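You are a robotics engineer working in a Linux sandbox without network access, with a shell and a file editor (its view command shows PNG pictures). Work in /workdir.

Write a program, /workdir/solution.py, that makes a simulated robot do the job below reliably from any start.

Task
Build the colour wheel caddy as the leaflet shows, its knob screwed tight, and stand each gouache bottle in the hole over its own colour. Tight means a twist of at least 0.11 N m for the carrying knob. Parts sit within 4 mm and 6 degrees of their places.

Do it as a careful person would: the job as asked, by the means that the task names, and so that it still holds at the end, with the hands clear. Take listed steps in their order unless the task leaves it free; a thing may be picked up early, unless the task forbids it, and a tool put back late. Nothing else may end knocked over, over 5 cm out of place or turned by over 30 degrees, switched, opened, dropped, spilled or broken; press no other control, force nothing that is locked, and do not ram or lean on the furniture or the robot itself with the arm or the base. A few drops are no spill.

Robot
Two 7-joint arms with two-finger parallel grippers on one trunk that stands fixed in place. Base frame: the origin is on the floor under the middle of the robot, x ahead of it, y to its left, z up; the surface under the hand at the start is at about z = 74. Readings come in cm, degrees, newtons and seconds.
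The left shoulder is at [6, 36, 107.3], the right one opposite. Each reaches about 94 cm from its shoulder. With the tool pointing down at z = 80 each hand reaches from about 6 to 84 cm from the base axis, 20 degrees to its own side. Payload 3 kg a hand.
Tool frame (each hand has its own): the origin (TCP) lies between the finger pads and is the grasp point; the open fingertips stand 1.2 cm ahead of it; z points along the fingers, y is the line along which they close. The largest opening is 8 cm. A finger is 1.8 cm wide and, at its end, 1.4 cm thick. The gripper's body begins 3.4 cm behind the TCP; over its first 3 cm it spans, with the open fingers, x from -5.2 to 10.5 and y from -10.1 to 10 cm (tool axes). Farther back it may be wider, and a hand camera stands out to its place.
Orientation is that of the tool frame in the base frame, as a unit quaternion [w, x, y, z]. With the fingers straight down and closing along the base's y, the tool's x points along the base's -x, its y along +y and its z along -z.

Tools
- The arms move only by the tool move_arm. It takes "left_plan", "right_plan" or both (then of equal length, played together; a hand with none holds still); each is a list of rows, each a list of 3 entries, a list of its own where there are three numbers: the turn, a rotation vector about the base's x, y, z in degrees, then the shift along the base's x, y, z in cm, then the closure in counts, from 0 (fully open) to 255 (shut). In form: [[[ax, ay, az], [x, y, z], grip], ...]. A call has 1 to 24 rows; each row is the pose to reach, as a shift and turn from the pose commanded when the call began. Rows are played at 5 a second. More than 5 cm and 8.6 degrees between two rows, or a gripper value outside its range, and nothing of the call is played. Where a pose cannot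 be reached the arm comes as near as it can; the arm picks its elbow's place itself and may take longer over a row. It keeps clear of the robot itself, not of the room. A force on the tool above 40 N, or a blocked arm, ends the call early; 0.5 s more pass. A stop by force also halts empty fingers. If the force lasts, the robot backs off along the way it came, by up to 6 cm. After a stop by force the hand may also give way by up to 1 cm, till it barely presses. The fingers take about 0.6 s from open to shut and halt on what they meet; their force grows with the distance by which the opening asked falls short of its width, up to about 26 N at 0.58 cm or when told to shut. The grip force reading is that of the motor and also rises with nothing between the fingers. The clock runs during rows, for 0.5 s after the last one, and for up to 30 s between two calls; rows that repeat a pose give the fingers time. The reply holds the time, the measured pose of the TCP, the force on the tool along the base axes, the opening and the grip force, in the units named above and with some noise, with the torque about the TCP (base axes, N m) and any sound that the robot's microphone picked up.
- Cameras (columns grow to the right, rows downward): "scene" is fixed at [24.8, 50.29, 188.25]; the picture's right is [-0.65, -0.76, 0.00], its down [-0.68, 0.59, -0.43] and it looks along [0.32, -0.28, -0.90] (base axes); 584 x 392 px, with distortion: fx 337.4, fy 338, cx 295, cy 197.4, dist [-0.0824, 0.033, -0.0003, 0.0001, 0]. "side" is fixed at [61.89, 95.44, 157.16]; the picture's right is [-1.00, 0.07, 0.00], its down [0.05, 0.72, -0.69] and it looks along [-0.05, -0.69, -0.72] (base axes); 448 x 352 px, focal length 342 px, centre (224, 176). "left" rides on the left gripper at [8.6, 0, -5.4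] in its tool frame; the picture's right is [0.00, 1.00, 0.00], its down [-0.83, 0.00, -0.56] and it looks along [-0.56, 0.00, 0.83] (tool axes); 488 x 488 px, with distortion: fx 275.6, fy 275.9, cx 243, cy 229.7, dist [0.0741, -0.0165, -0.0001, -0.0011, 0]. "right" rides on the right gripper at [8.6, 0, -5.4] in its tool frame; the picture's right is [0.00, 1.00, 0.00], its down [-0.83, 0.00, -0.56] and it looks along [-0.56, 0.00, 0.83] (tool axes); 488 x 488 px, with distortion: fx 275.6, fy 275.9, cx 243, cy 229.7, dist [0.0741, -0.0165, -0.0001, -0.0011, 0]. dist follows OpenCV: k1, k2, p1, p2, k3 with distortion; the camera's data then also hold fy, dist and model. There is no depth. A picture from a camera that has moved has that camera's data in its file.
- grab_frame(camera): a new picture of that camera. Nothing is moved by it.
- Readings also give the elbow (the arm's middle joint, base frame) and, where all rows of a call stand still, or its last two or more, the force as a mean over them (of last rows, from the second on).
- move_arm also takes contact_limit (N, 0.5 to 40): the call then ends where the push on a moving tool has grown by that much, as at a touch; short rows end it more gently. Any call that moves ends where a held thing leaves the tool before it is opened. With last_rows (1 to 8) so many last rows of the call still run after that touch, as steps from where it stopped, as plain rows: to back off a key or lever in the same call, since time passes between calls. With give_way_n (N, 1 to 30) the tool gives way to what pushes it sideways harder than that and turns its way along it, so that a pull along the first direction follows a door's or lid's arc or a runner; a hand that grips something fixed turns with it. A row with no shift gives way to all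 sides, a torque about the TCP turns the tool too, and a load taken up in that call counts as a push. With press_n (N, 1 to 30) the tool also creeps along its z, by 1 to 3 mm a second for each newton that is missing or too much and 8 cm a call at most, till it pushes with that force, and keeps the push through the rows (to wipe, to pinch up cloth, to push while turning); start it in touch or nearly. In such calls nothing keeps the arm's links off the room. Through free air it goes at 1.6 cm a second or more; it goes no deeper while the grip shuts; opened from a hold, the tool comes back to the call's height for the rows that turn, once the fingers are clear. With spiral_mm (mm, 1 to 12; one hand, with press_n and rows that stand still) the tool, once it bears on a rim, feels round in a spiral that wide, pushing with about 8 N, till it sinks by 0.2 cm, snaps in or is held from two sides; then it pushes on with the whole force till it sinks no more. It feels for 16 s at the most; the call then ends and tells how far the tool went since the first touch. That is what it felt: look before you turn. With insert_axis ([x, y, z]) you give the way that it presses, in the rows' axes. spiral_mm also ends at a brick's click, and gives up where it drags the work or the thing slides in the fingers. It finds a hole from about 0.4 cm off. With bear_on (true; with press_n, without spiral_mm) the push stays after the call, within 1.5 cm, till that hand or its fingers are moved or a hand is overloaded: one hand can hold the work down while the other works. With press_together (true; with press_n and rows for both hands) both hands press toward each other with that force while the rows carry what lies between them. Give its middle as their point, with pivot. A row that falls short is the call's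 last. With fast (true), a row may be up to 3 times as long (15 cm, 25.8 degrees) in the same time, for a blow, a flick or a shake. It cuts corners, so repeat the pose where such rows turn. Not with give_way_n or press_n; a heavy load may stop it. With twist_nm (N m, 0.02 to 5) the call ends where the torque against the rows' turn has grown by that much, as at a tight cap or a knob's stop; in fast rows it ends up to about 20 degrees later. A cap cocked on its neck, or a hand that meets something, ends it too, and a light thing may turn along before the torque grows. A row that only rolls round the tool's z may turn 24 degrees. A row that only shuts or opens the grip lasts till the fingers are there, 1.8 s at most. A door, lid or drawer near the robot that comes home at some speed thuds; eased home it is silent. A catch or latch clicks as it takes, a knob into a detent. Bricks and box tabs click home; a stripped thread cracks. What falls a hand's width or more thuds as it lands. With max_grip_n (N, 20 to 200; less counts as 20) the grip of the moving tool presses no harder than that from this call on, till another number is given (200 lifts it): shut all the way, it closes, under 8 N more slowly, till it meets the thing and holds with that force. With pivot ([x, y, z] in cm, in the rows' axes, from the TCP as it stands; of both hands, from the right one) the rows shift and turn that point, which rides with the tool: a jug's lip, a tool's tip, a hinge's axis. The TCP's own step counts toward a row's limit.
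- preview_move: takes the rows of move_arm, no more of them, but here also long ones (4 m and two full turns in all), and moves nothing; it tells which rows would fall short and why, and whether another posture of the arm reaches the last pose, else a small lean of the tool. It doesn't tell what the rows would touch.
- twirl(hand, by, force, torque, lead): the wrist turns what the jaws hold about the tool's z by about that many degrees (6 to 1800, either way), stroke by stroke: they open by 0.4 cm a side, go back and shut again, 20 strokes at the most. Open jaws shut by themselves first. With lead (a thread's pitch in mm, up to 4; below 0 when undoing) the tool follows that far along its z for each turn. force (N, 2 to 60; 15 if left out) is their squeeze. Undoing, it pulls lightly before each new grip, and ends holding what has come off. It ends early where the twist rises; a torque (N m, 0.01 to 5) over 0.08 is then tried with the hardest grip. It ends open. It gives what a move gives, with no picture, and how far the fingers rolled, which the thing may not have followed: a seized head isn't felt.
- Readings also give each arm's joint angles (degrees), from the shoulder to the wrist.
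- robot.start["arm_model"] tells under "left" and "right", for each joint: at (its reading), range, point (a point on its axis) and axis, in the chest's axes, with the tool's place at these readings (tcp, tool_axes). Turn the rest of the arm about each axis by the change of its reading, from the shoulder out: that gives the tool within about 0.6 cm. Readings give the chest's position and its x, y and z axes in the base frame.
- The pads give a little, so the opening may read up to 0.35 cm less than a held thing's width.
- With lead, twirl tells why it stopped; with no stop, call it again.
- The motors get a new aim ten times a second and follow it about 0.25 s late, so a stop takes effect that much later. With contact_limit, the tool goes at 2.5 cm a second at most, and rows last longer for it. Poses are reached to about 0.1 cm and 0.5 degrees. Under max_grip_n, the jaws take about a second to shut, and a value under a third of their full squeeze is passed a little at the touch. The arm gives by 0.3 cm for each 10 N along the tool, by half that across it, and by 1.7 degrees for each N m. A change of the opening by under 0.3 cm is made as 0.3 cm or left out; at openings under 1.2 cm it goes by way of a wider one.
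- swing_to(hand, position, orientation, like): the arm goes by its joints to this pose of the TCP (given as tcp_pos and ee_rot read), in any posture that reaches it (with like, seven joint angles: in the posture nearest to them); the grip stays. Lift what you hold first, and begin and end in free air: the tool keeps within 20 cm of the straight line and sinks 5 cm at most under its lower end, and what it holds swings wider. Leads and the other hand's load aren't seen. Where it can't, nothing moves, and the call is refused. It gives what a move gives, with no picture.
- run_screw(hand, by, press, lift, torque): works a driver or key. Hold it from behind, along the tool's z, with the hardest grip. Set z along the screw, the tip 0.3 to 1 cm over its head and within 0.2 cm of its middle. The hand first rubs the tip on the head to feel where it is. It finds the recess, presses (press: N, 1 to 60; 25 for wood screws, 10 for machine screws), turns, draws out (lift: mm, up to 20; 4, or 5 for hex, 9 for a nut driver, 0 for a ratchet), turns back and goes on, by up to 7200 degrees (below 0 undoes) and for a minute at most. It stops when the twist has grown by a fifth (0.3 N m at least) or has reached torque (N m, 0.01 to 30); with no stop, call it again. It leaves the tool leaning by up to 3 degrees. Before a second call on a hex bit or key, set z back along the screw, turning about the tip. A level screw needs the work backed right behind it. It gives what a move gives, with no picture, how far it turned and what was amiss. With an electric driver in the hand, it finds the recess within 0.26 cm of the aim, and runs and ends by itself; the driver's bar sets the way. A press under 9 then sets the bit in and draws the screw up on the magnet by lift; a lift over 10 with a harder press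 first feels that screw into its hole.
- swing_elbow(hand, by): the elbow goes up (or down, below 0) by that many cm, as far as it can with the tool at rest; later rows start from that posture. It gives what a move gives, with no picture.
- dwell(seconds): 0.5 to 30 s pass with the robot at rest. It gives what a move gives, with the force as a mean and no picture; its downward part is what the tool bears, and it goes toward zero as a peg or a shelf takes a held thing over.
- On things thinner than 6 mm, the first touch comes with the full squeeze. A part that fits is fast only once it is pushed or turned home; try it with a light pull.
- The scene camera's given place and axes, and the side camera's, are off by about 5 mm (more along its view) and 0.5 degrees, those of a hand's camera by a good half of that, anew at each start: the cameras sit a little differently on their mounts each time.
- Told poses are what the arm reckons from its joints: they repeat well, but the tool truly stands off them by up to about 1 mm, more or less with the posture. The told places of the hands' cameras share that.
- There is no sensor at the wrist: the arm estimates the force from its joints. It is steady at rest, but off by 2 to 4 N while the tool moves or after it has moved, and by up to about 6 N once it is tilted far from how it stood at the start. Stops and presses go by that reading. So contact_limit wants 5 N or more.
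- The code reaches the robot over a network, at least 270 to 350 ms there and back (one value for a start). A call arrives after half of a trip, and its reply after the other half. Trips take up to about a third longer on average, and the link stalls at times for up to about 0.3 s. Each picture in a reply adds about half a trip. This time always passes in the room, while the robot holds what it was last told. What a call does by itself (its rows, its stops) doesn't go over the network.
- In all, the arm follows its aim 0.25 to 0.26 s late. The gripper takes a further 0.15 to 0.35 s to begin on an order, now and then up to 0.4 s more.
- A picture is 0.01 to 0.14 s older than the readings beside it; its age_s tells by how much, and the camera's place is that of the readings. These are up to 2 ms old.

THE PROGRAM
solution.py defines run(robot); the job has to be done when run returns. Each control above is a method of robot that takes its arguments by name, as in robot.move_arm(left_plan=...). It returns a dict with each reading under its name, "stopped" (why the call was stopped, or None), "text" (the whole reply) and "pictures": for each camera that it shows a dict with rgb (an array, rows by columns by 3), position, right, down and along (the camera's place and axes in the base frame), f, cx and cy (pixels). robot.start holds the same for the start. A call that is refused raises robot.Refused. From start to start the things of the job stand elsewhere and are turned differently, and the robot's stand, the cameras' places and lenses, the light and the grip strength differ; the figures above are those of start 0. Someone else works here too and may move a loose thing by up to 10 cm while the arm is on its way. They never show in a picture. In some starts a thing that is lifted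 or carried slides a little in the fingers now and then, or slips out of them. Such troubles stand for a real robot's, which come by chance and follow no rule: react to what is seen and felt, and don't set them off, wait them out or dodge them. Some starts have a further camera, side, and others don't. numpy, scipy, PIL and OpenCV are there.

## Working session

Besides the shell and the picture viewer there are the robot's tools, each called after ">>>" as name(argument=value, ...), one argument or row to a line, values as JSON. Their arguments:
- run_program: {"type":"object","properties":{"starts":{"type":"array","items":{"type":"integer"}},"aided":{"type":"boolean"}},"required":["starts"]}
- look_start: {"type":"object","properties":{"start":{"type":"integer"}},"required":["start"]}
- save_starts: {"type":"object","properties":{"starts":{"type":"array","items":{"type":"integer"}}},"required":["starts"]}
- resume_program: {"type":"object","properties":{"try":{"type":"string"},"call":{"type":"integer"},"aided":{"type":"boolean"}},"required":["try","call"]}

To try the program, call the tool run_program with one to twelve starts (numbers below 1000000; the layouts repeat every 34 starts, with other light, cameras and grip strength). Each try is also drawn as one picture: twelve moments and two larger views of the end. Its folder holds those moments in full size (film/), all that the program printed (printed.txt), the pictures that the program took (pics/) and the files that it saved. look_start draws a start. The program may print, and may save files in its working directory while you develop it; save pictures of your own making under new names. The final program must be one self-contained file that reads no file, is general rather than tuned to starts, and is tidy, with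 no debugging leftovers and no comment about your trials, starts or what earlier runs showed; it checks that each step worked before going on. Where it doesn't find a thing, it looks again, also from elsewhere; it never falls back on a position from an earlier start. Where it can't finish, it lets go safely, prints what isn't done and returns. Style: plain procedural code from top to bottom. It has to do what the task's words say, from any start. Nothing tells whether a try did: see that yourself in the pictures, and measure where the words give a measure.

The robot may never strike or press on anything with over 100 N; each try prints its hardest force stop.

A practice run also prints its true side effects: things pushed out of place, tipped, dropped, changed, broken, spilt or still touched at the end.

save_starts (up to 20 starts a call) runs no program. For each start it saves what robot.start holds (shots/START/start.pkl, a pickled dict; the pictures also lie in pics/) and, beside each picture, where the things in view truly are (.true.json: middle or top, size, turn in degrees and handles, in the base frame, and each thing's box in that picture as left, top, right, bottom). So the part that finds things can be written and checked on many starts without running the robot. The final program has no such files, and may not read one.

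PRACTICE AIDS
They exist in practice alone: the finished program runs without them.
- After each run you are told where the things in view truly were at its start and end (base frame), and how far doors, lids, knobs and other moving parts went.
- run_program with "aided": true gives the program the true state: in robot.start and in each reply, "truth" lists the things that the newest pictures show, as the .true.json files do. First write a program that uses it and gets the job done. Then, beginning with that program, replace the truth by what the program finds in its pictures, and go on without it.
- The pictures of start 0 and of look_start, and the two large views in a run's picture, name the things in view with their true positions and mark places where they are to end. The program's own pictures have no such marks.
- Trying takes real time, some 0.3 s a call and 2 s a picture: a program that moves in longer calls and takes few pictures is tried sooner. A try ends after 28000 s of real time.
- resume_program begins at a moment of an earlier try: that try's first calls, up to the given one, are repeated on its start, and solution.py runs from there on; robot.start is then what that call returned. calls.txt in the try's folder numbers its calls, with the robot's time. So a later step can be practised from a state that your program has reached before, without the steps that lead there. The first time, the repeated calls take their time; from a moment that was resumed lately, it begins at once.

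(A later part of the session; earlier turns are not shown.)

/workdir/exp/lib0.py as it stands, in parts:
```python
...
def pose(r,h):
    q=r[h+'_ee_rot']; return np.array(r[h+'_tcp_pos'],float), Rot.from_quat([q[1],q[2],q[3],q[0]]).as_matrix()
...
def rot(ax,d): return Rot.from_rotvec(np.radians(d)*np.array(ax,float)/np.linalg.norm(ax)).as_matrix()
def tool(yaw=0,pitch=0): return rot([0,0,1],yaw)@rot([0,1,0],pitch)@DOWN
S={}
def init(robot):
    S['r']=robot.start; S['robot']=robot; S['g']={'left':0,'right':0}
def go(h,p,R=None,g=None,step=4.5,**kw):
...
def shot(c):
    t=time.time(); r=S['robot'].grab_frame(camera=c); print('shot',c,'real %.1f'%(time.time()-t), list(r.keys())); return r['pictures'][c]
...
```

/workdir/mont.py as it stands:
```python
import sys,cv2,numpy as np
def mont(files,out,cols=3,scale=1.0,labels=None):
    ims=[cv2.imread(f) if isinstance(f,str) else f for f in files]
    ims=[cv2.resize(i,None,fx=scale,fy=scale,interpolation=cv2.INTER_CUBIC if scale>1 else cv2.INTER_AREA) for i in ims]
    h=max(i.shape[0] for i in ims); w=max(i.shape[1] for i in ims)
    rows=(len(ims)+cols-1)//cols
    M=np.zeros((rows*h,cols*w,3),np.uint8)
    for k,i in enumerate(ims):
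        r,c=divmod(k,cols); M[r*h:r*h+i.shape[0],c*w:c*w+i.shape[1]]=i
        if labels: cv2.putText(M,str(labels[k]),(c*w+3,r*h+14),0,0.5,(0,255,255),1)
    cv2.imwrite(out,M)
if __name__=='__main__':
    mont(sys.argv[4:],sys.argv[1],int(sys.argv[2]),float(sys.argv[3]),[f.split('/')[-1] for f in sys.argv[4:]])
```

View /workdir/v/c.png

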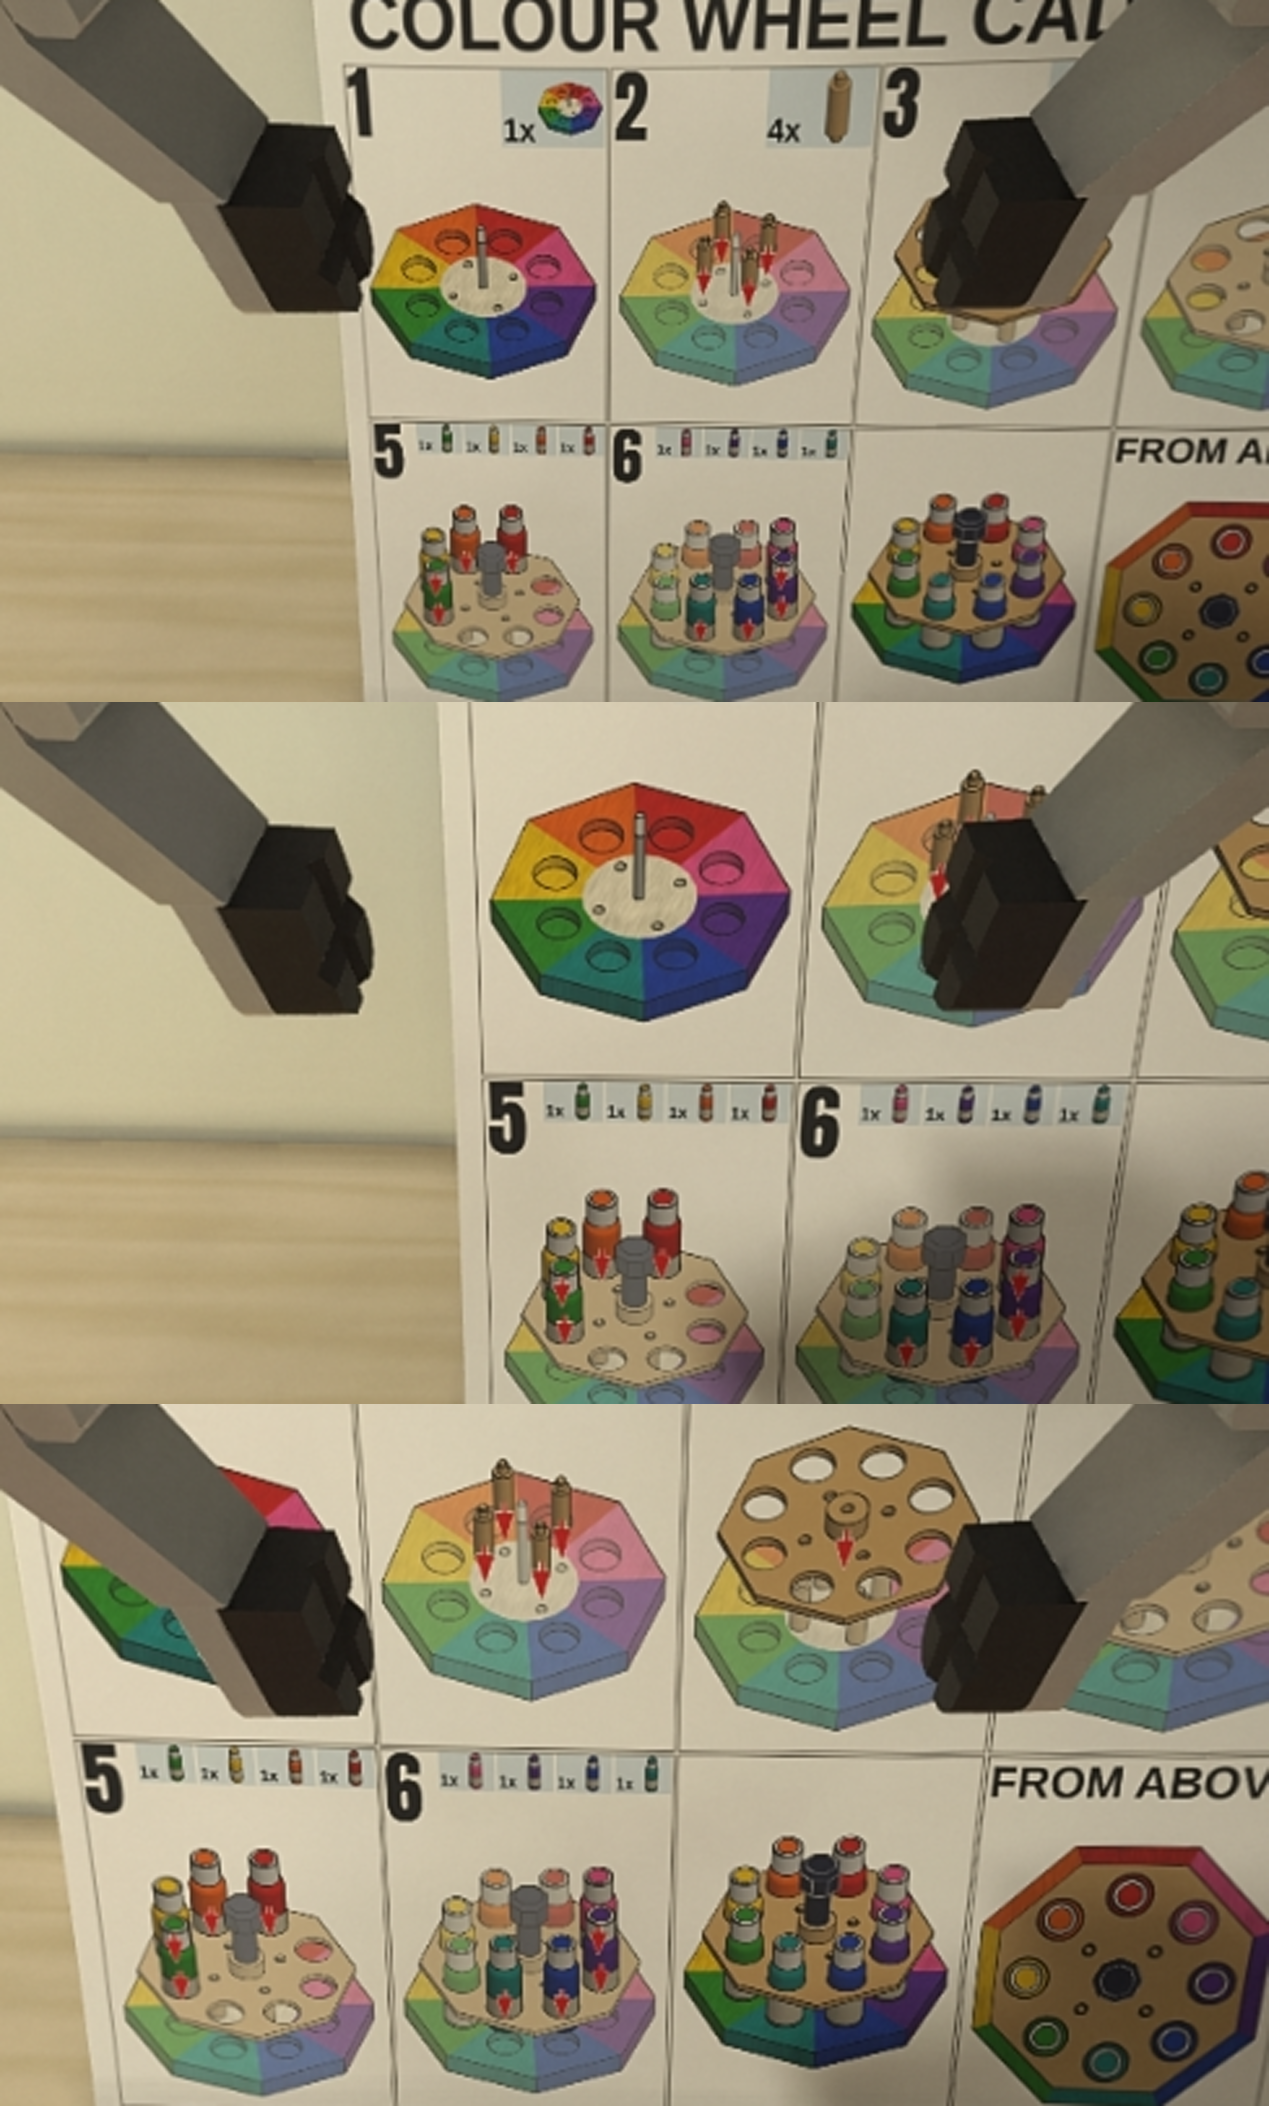

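View /workdir/v/a.png

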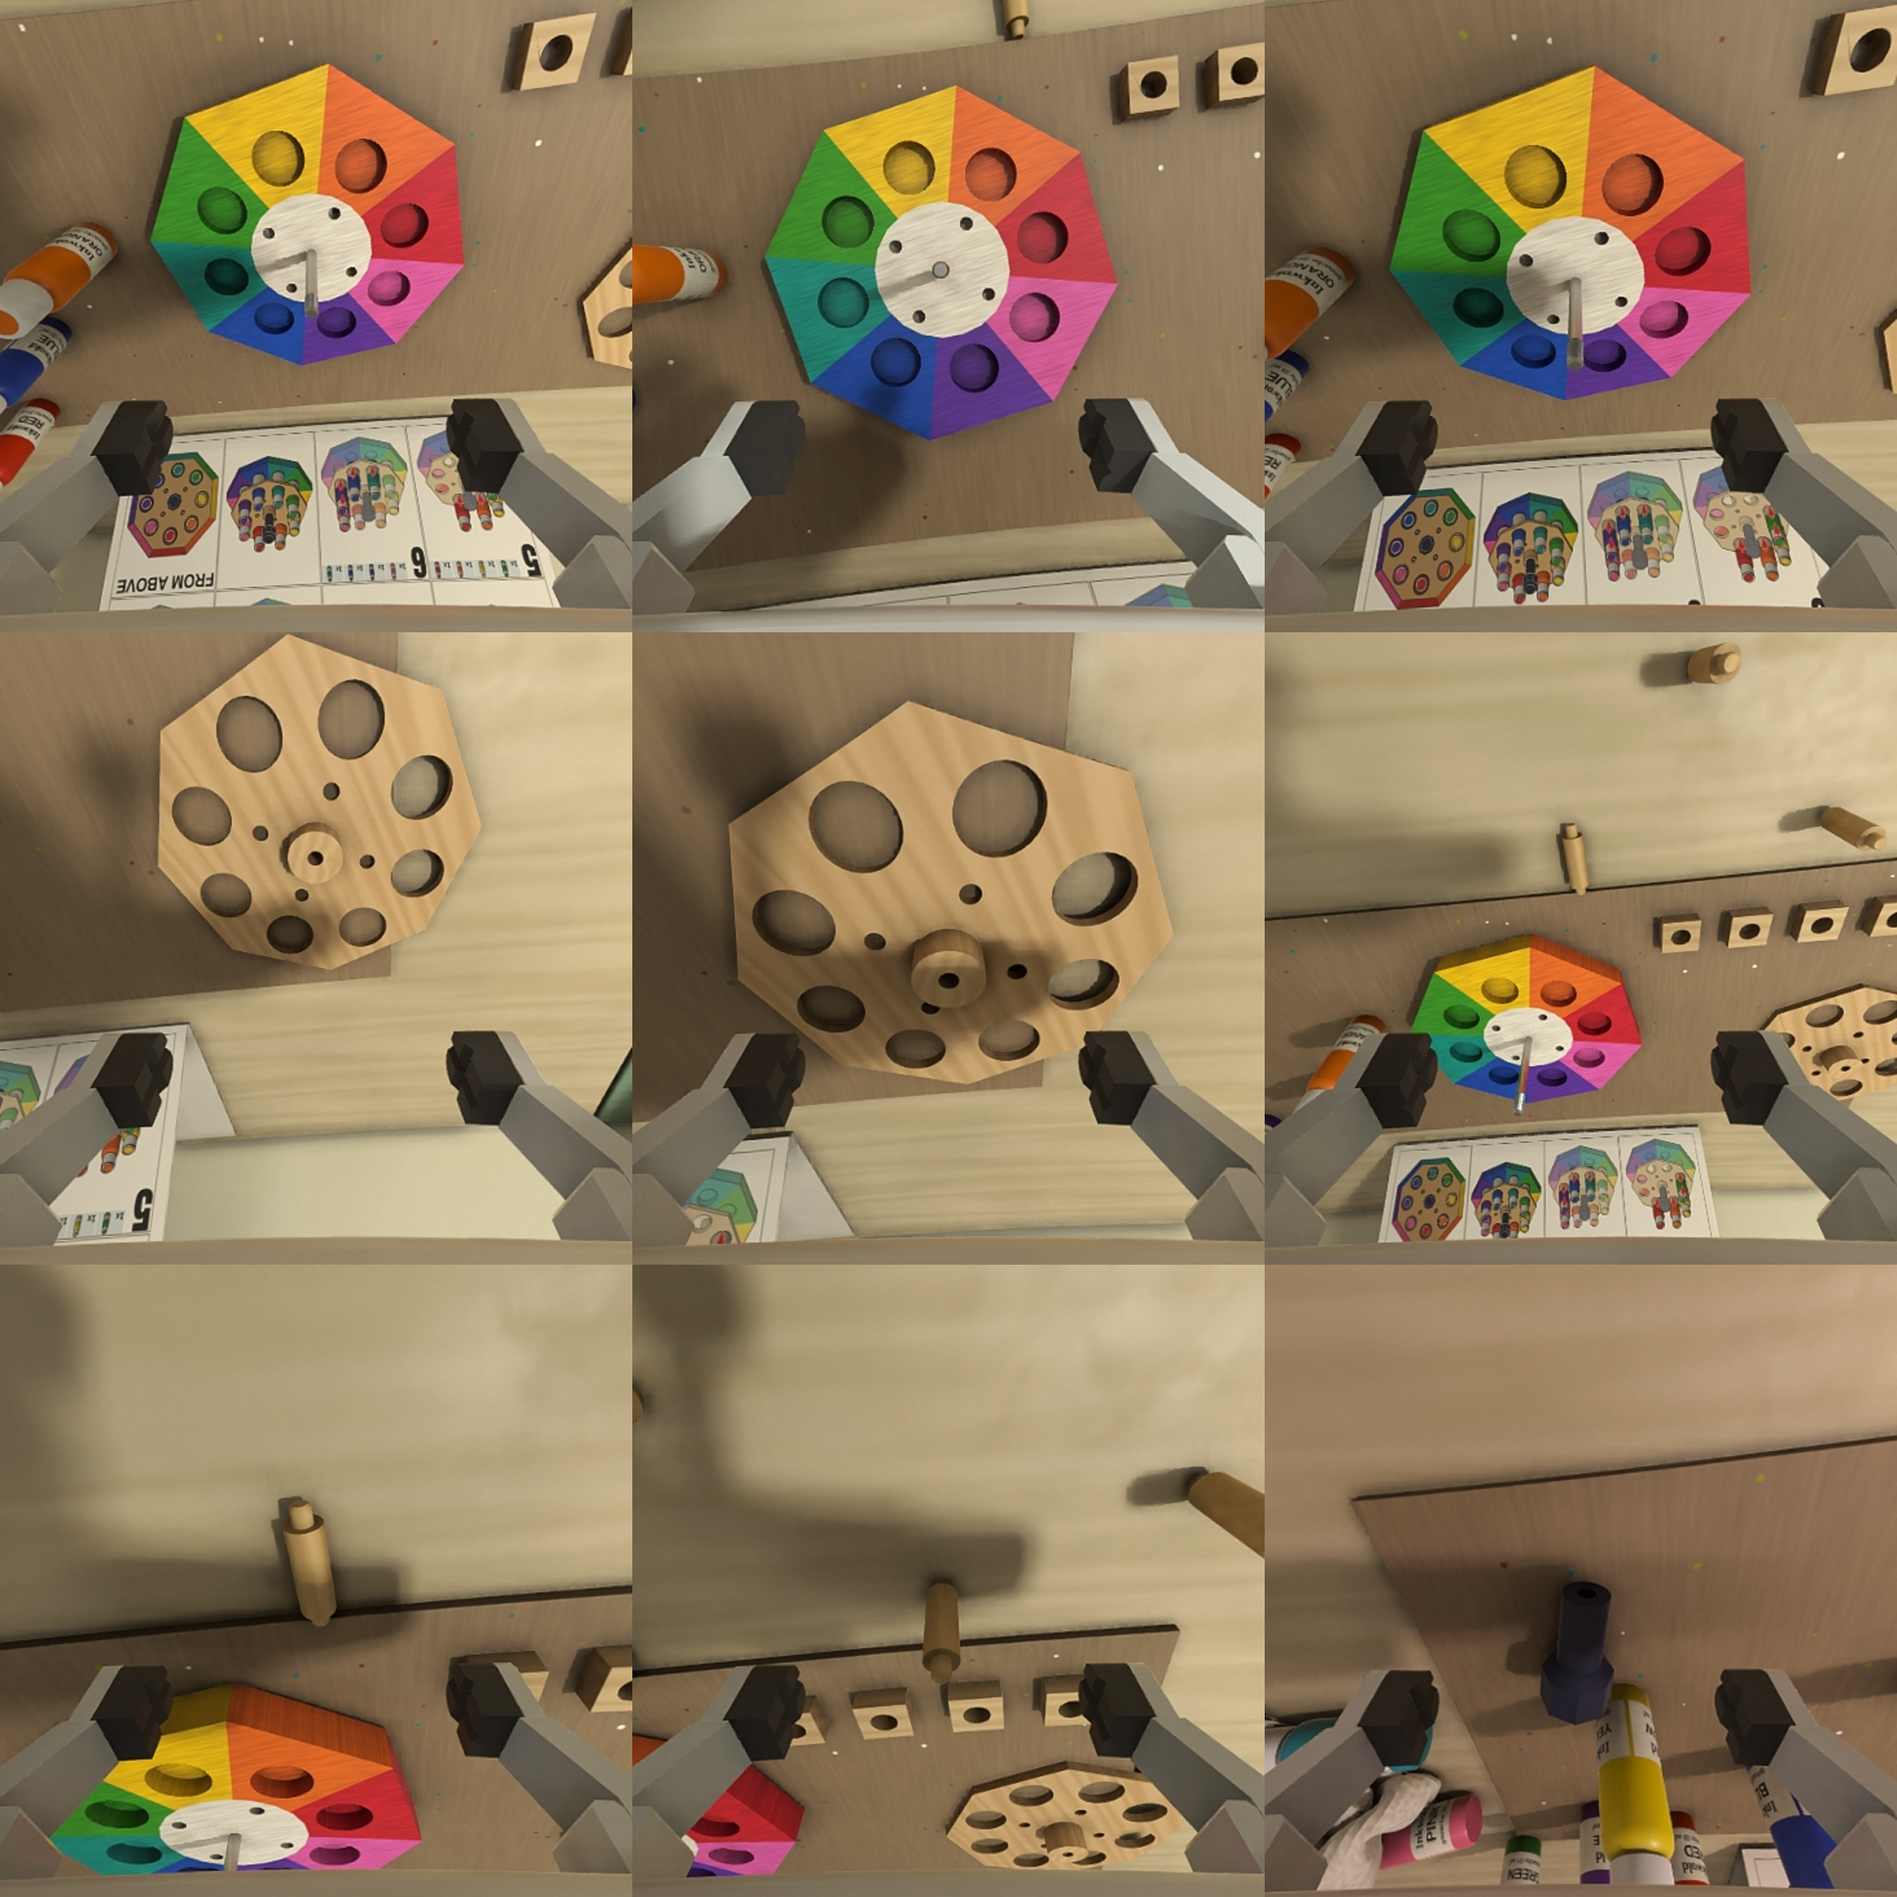

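```bash
cd /workdir; python3 -c "
from mont import *
P='runs/003_start0/pics/'
def c(n,x,y,r=60,cam='left'): return cv2.resize(cv2.imread(P+f'{n:03d}_{cam}.png')[y-r:y+r,x-r:x+r],(600,600),interpolation=cv2.INTER_CUBIC)
def gam(i,g=0.55): return ((i/255.)**g*255).astype(np.uint8)
mont([c(28,240,230),c(33,240,280),c(26,448,150,35),gam(c(3,105,345,45)),gam(c(40,245,300,60,'right')),c(16,240,255,50),c(26,240,175,35),c(21,245,260,60),c(3,170,395,30)[::-1,::-1]],'v/a.png',3,1)
im=cv2.imread(P+'043_scene.png');im2=cv2.imread(P+'044_side.png')
mont([im,im2],'v/b.png',2,1.7)
"
```

```text
(no output)
```

View /workdir/v/a.png

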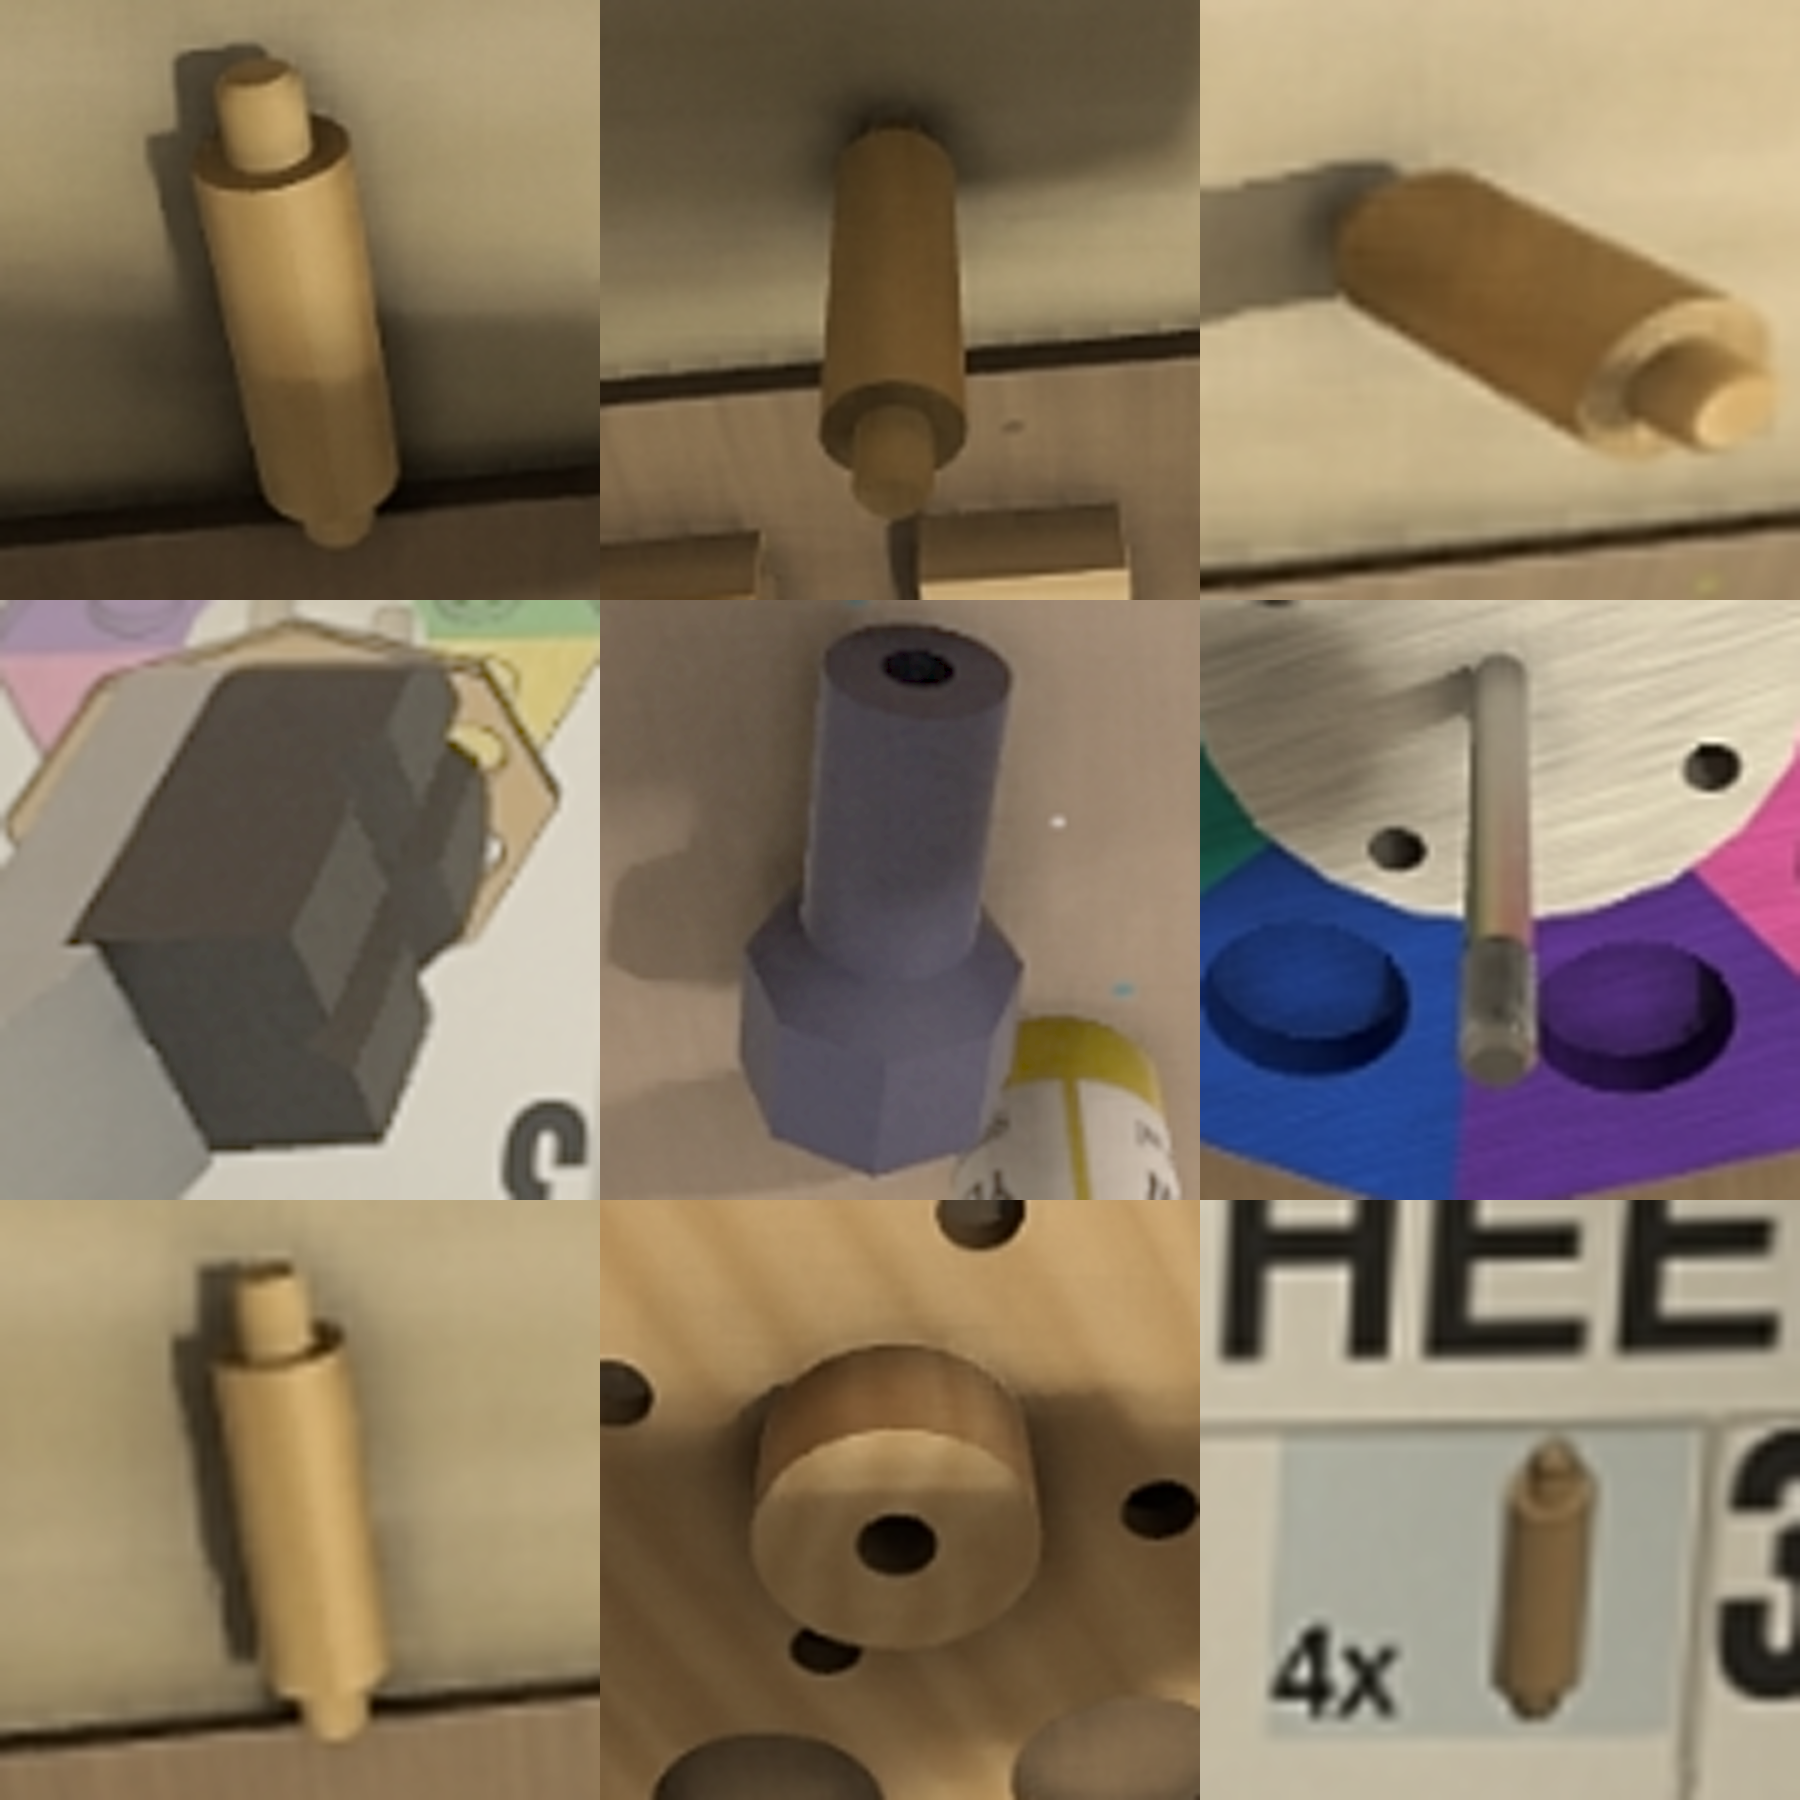

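View /workdir/v/b.png

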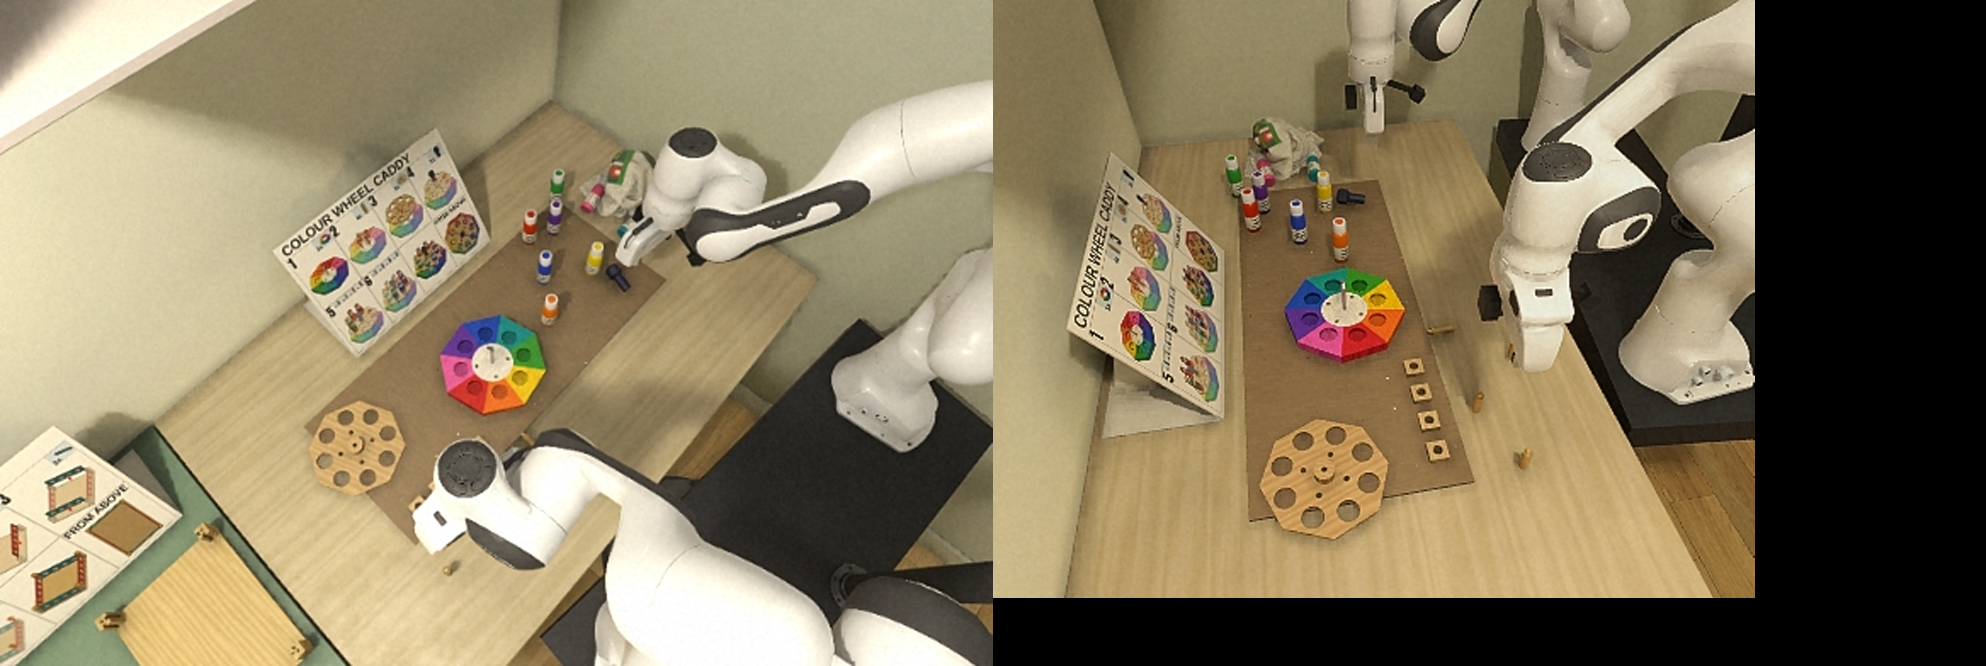

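```bash
cd /workdir; cat exp/lib0.py > solution.py; cat >> solution.py <<'E'
def prev(h,p,R):
    p0,R0=pose(S['r'],h)
    d=np.array(p,float)-p0; w=np.degrees(Rot.from_matrix(R@R0.T).as_rotvec())
    r=S['robot'].preview_move(**{h+'_plan':[[list(w),list(d),0]]})
    print('PREV',h,p,{k:v for k,v in r.items() if k not in('truth','pictures')})
def look_at(h,c,target,up=(0,0,1)):
    a=np.array(target,float)-c; a/=np.linalg.norm(a)
    dn=np.array(up,float); dn=dn-a*(dn@a); dn/=np.linalg.norm(dn)
    ri=np.cross(dn,a)
    Ct=np.array([[0,1,0],[-0.8281,0,-0.5607],[-0.5607,0,0.8281]]).T
    R=np.c_[ri,dn,a]@Ct.T
    R=Rot.from_matrix(R).as_matrix()
    go(h,np.array(c)-R@np.array([8.6,0,-5.4]),R); return shot(h)
def run(robot):
    init(robot)
    for x in (80,83,85,86,87,90): prev('left',[x,36,80],tool())
    for x in (88,92,95,98): prev('left',[x,36,80],tool(0,-35))
    prev('right',[88,-11,75.5],tool(16,-40))
    prev('right',[88,-11,75.5],tool(16,-40)@rot([0,0,1],179))
    go('right',[52,-22,92],tool())
    look_at('left',np.array([52.,8,103]),[52,-22,100])
    go('right',[52,-22,92],tool(90))
    shot('left')
    go('right',[52,-22,92],tool(0))
    go('right',[52,-22,92],tool(-90))
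    shot('left')
    go('right',[52,-22,92],tool(0))
    look_at('left',np.array([52.,-4,96]),[52,-22,94])
    go('left',[45,30,100],tool())
    go('right',[52,-25,102],tool())
    go('left',[41.1,44.3,90],tool(),g=130)
    go('left',[41.1+0.3,44.3,78.2],tool())
    shot('left')
    r=go('left',[41.1+0.3,44.3,78.2],tool(),g=255); print(r['text'])
    r=robot.dwell(seconds=0.5); print(r['text'])
    shot('left')
    r=go('left',[41.1+0.3,44.3,88],tool()); print(r['text'])
    r=robot.grab_frame(camera='left'); print([t for t in r['truth'] if 'pillar' in t['name']] if isinstance(r['truth'],list) else r['truth'])
    print(r['text'],r['taken'])
E
```

```text
(no output)
```

>>> run_program(
  starts=[0],
  aided=true,
)

```text
start 0: the program ran to its end; ended at 44 s after 33 calls; force stops 0; side effects: caddy pillar1 is still touched; picture: runs/004_start0/film.png
truly, at the start (base frame, cm): colour wheel base middle [62.1, 21.9, 79.4], turned 18.0 degrees; spacer pillar middle [35.8, 54.8, 76.8], turned 166.0 degrees; spacer pillar middle [41.1, 44.3, 76.8], turned -67.0 degrees; spacer pillar middle [32.6, 33.7, 76.8], turned 30.0 degrees; spacer pillar middle [44.1, 26.7, 74.8], turned 98.0 degrees; guide plate middle [66.3, 54.3, 75.7], turned -150.0 degrees; red gouache bottle middle [81.2, -5.7, 79.6], turned 145.0 degrees; orange gouache bottle middle [62.2, 5.6, 79.6], turned 154.0 degrees; yellow gouache bottle middle [65.2, -10.9, 79.6], turned 89.0 degrees; green gouache bottle middle [85.8, -18.5, 79.6], turned -27.0 degrees; teal gouache bottle middle [68.0, -28.1, 75.6], turned -175.0 degrees; blue gouache bottle middle [70.9, -0.8, 79.6], turned 101.0 degrees; purple gouache bottle middle [79.4, -11.9, 79.6], turned -36.0 degrees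; pink gouache bottle middle [79.8, -26.4, 76.1], turned 15.0 degrees; carrying knob middle [59.3, -13.4, 76.2], turned 175.0 degrees; painted t-shirt middle [76.1, -34.2, 76.9], its own corners (two of the hem, then the upper outer ends) [[74.7, -26.2, 74.2], [76.3, -33.4, 74.1], [66.9, -40.1, 74.1], [83.1, -27.8, 74.1]], the middle of its top edge [74.7, -42.8, 74.5], 21% lying open
truly, at the end (base frame, cm): colour wheel base middle [62.1, 21.9, 79.4], turned 18.0 degrees; spacer pillar middle [35.8, 54.8, 76.8], turned 166.0 degrees; spacer pillar middle [40.9, 44.3, 86.7], turned -67.0 degrees; spacer pillar middle [32.6, 33.7, 76.8], turned 30.0 degrees; spacer pillar middle [44.1, 26.7, 74.8], turned 98.0 degrees; guide plate middle [66.3, 54.3, 75.7], turned -150.0 degrees; red gouache bottle middle [81.2, -5.7, 79.6], turned 145.0 degrees; orange gouache bottle middle [62.2, 5.6, 79.6], turned 154.0 degrees; yellow gouache bottle middle [65.2, -10.9, 79.6], turned 89.0 degrees; green gouache bottle middle [85.8, -18.5, 79.6], turned -27.0 degrees; teal gouache bottle middle [68.0, -28.1, 75.6], turned -175.0 degrees; blue gouache bottle middle [70.9, -0.8, 79.6], turned 101.0 degrees; purple gouache bottle middle [79.4, -11.9, 79.6], turned -36.0 degrees; pink gouache bottle middle [79.8, -26.4, 76.1], turned 15.0 degrees; carrying knob middle [59.3, -13.4, 76.2], turned 175.0 degrees; painted t-shirt middle [76.1, -34.2, 76.9], its own corners (two of the hem, then the upper outer ends) [[74.7, -26.2, 74.2], [76.3, -33.4, 74.1], [66.9, -40.1, 74.1], [83.1, -27.8, 74.1]], the middle of its top edge [74.7, -42.8, 74.5], 21% lying open
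rce: 0.0
right_joint angles: [9.8, -9.1, 3.6, 137.0, 0.8, 52.3, 12.8]
right_elbow: [8.98, -35.0, 139.81]
left joints allow a turn about the tool's z of: [240.0, -180.0]
chest position: [0.01, -0.01, 107.31]
chest axes: [[1.0, 0.0, 0.0], [0.0, 1.0, 0.0], [0.0, 0.0, 1.0]]
t: 40.7
left_tcp_pos: [41.46, 44.34, 78.13]
left_ee_rot: [0.004, 0.0, 1.0, 0.001]
left_wrist_force: [-0.3, -1.2, -0.9]
left_mean force: [-0.23, -1.24, -0.91]
left_torque: [0.23, 0.06, -0.14]
left_gripper_width: 1.48
left_grip_force: 25.6
left_joint angles: [-7.2, 13.5, -3.8, 160.6, 9.1, 5.7, -19.9]
left_elbow: [21.21, 38.5, 136.1]
right_tcp_pos: [52.0, -25.02, 101.99]
right_ee_rot: [-0.002, 0.0, 1.0, 0.001]
right_wrist_force: [0.1, 0.6, -1.0]
right_mean force: [0.14, 0.6, -1.11]
right_torque: [0.15, 0.0, -0.13]
right_gripper_width: 8.0
right_grip_force: 0.0
right_joint angles: [9.8, -9.1, 3.6, 137.0, 0.8, 52.3, 12.8]
right_elbow: [8.98, -35.0, 139.81]
chest position: [0.01, -0.01, 107.31]
chest axes: [[1.0, 0.0, 0.0], [0.0, 1.0, 0.0], [0.0, 0.0, 1.0]]
shot left real 0.8 ['stopped', 'text', 'taken', 'truth', 'pictures']
go left [41.4 44.3 88. ] -> [41.31, 44.34, 88.04] t 42.8 stop None pics [] real 1.1
t: 42.8
left_tcp_pos: [41.31, 44.34, 88.04]
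left_ee_rot: [-0.001, 0.0, 1.0, 0.001]
left_wrist_force: [-0.2, 0.7, -0.8]
left_torque: [-0.06, -0.07, -0.03]
left_gripper_width: 1.48
left_grip_force: 25.8
left_joint angles: [-3.4, -8.8, -10.7, 163.0, -4.0, 25.8, -10.4]
left_elbow: [9.11, 37.7, 139.8]
right_tcp_pos: [51.99, -25.0, 102.0]
right_ee_rot: [-0.002, 0.0, 1.0, 0.001]
right_wrist_force: [0.6, 0.2, -0.8]
right_torque: [0.08, 0.06, -0.19]
right_gripper_width: 8.0
right_grip_force: 0.1
right_joint angles: [9.8, -9.1, 3.6, 137.0, 0.9, 52.3, 12.8]
right_elbow: [8.98, -35.0, 139.81]
left joints allow a turn about the tool's z of: [240.0, -130.0]
chest position: [0.03, -0.0, 107.31]
chest axes: [[1.0, 0.0, -0.0002], [0.0, 1.0, -0.0001], [0.0002, 0.0001, 1.0]]
[{'name': 'spacer pillar', 'centre': [35.8, 54.8, 76.8], 'size': [1.5, 1.5, 5.6], 'yaw': 166.0, 'tilt': 0, 'foot_top_z': [74.0, 79.6]}, {'name': 'spacer pillar', 'centre': [40.9, 44.3, 86.7], 'size': [1.5, 1.5, 5.6], 'yaw': -67.0, 'tilt': 1, 'foot_top_z': [83.9, 89.5]}, {'name': 'spacer pillar', 'centre': [32.6, 33.7, 76.8], 'size': [1.5, 1.5, 5.6], 'yaw': 30.0, 'tilt': 0, 'foot_top_z': [74.0, 79.6]}, {'name': 'spacer pillar', 'centre': [44.1, 26.7, 74.8], 'size': [1.5, 1.5, 5.6], 'yaw': 98.0, 'tilt': 90, 'foot_top_z': [73.8, 75.8]}]
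taken
```

```bash
cd /workdir; grep PREV runs/004_start0/printed.txt | cut -c1-700; grep "^go" runs/004_start0/printed.txt; ls runs/004_start0/pics/*.png | tr '\n' ' '; python3 mont.py v/a.png 3 1.3 $(ls runs/004_start0/pics/*left.png | tail -n +2 | head -6)
```

```text
PREV left [80, 36, 80] {'stopped': None, 'text': 'every row is in reach', 'every row is in reach': ''}
PREV left [83, 36, 80] {'stopped': None, 'text': 'every row is in reach', 'every row is in reach': ''}
PREV left [85, 36, 80] {'stopped': None, 'text': 'every row is in reach', 'every row is in reach': ''}
PREV left [86, 36, 80] {'stopped': None, 'text': 'every row is in reach', 'every row is in reach': ''}
PREV left [87, 36, 80] {'stopped': None, 'text': 'left hand would fall short: row 1 (row 1: the arm is stretched; short by 0.6 cm and 0.0 degrees; no clear posture reaches the last pose from here; it does with the tool turned by [21.0, -21.0, 0.0] degrees about the base axes)', 'left hand would fall short': 'row 1 (row 1: the arm is stretched; short by 0.6 cm and 0.0 degrees; no clear posture reaches the last pose from here; it does with the tool turned by [21.0, -21.0, 0.0] degrees about the base axes)'}
PREV left [90, 36, 80] {'stopped': None, 'text': 'left hand would fall short: row 1 (row 1: the arm is stretched; short by 3.9 cm and 0.0 degrees; no clear posture reaches the last pose from here)', 'left hand would fall short': 'row 1 (row 1: the arm is stretched; short by 3.9 cm and 0.0 degrees; no clear posture reaches the last pose from here)'}
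PREV left [88, 36, 80] {'stopped': None, 'text': 'every row is in reach', 'every row is in reach': ''}
PREV left [92, 36, 80] {'stopped': None, 'text': 'every row is in reach', 'every row is in reach': ''}
PREV left [95, 36, 80] {'stopped': None, 'text': 'every row is in reach', 'every row is in reach': ''}
PREV left [98, 36, 80] {'stopped': None, 'text': 'left hand would fall short: row 1 (row 1: the arm is stretched; short by 2.9 cm and 2.0 degrees; no clear posture reaches the last pose from here)', 'left hand would fall short': 'row 1 (row 1: the arm is stretched; short by 2.9 cm and 2.0 degrees; no clear posture reaches the last pose from here)'}
PREV right [88, -11, 75.5] {'stopped': None, 'text': 'every row is in reach', 'every row is in reach': ''}
PREV right [88, -11, 75.5] {'stopped': None, 'text': 'right hand would fall short: row 1 (row 1: joint 7 at its end (1 is at the shoulder); short by 2.8 cm and 12.0 degrees; another posture of the arm reaches the last pose)', 'right hand would fall short': 'row 1 (row 1: joint 7 at its end (1 is at the shoulder); short by 2.8 cm and 12.0 degrees; another posture of the arm reaches the last pose)'}
go right [ 52 -22  92] -> [52.01, -21.96, 92.0] t 6.6 stop None pics [] real 0.7
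go left [ 52.    -1.65 106.15] -> [52.02, -1.63, 106.19] t 10.1 stop None pics [] real 1.8
go right [ 52 -22  92] -> [51.96, -22.04, 92.01] t 14.2 stop None pics [] real 1.5
go right [ 52 -22  92] -> [52.01, -22.02, 91.99] t 18.1 stop None pics [] real 1.6
go right [ 52 -22  92] -> [52.0, -22.01, 91.99] t 21.5 stop None pics [] real 1.4
go right [ 52 -22  92] -> [51.99, -21.94, 91.99] t 25.4 stop None pics [] real 1.5
go left [ 52.   -13.69  99.04] -> [52.08, -13.48, 99.15] t 27.1 stop None pics [] real 0.7
go left [ 45  30 100] -> [44.85, 29.81, 99.92] t 31.3 stop None pics [] real 1.6
go right [ 52 -25 102] -> [51.95, -25.04, 101.98] t 33.0 stop None pics [] real 0.7
go left [41.1 44.3 90. ] -> [41.05, 44.39, 90.02] t 35.2 stop None pics [] real 1.1
go left [41.4 44.3 78.2] -> [41.39, 44.2, 78.22] t 36.7 stop None pics [] real 0.7
go left [41.4 44.3 78.2] -> [41.47, 44.33, 78.14] t 39.2 stop None pics [] real 0.9
go left [41.4 44.3 88. ] -> [41.31, 44.34, 88.04] t 42.8 stop None pics [] real 1.1
runs/004_start0/pics/000_left.png runs/004_start0/pics/000_right.png runs/004_start0/pics/000_scene.png runs/004_start0/pics/000_side.png runs/004_start0/pics/016_left.png runs/004_start0/pics/019_left.png runs/004_start0/pics/023_left.png runs/004_start0/pics/027_left.png runs/004_start0/pics/033_left.png runs/004_start0/pics/037_left.png runs/004_start0/pics/039_left.png 
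```

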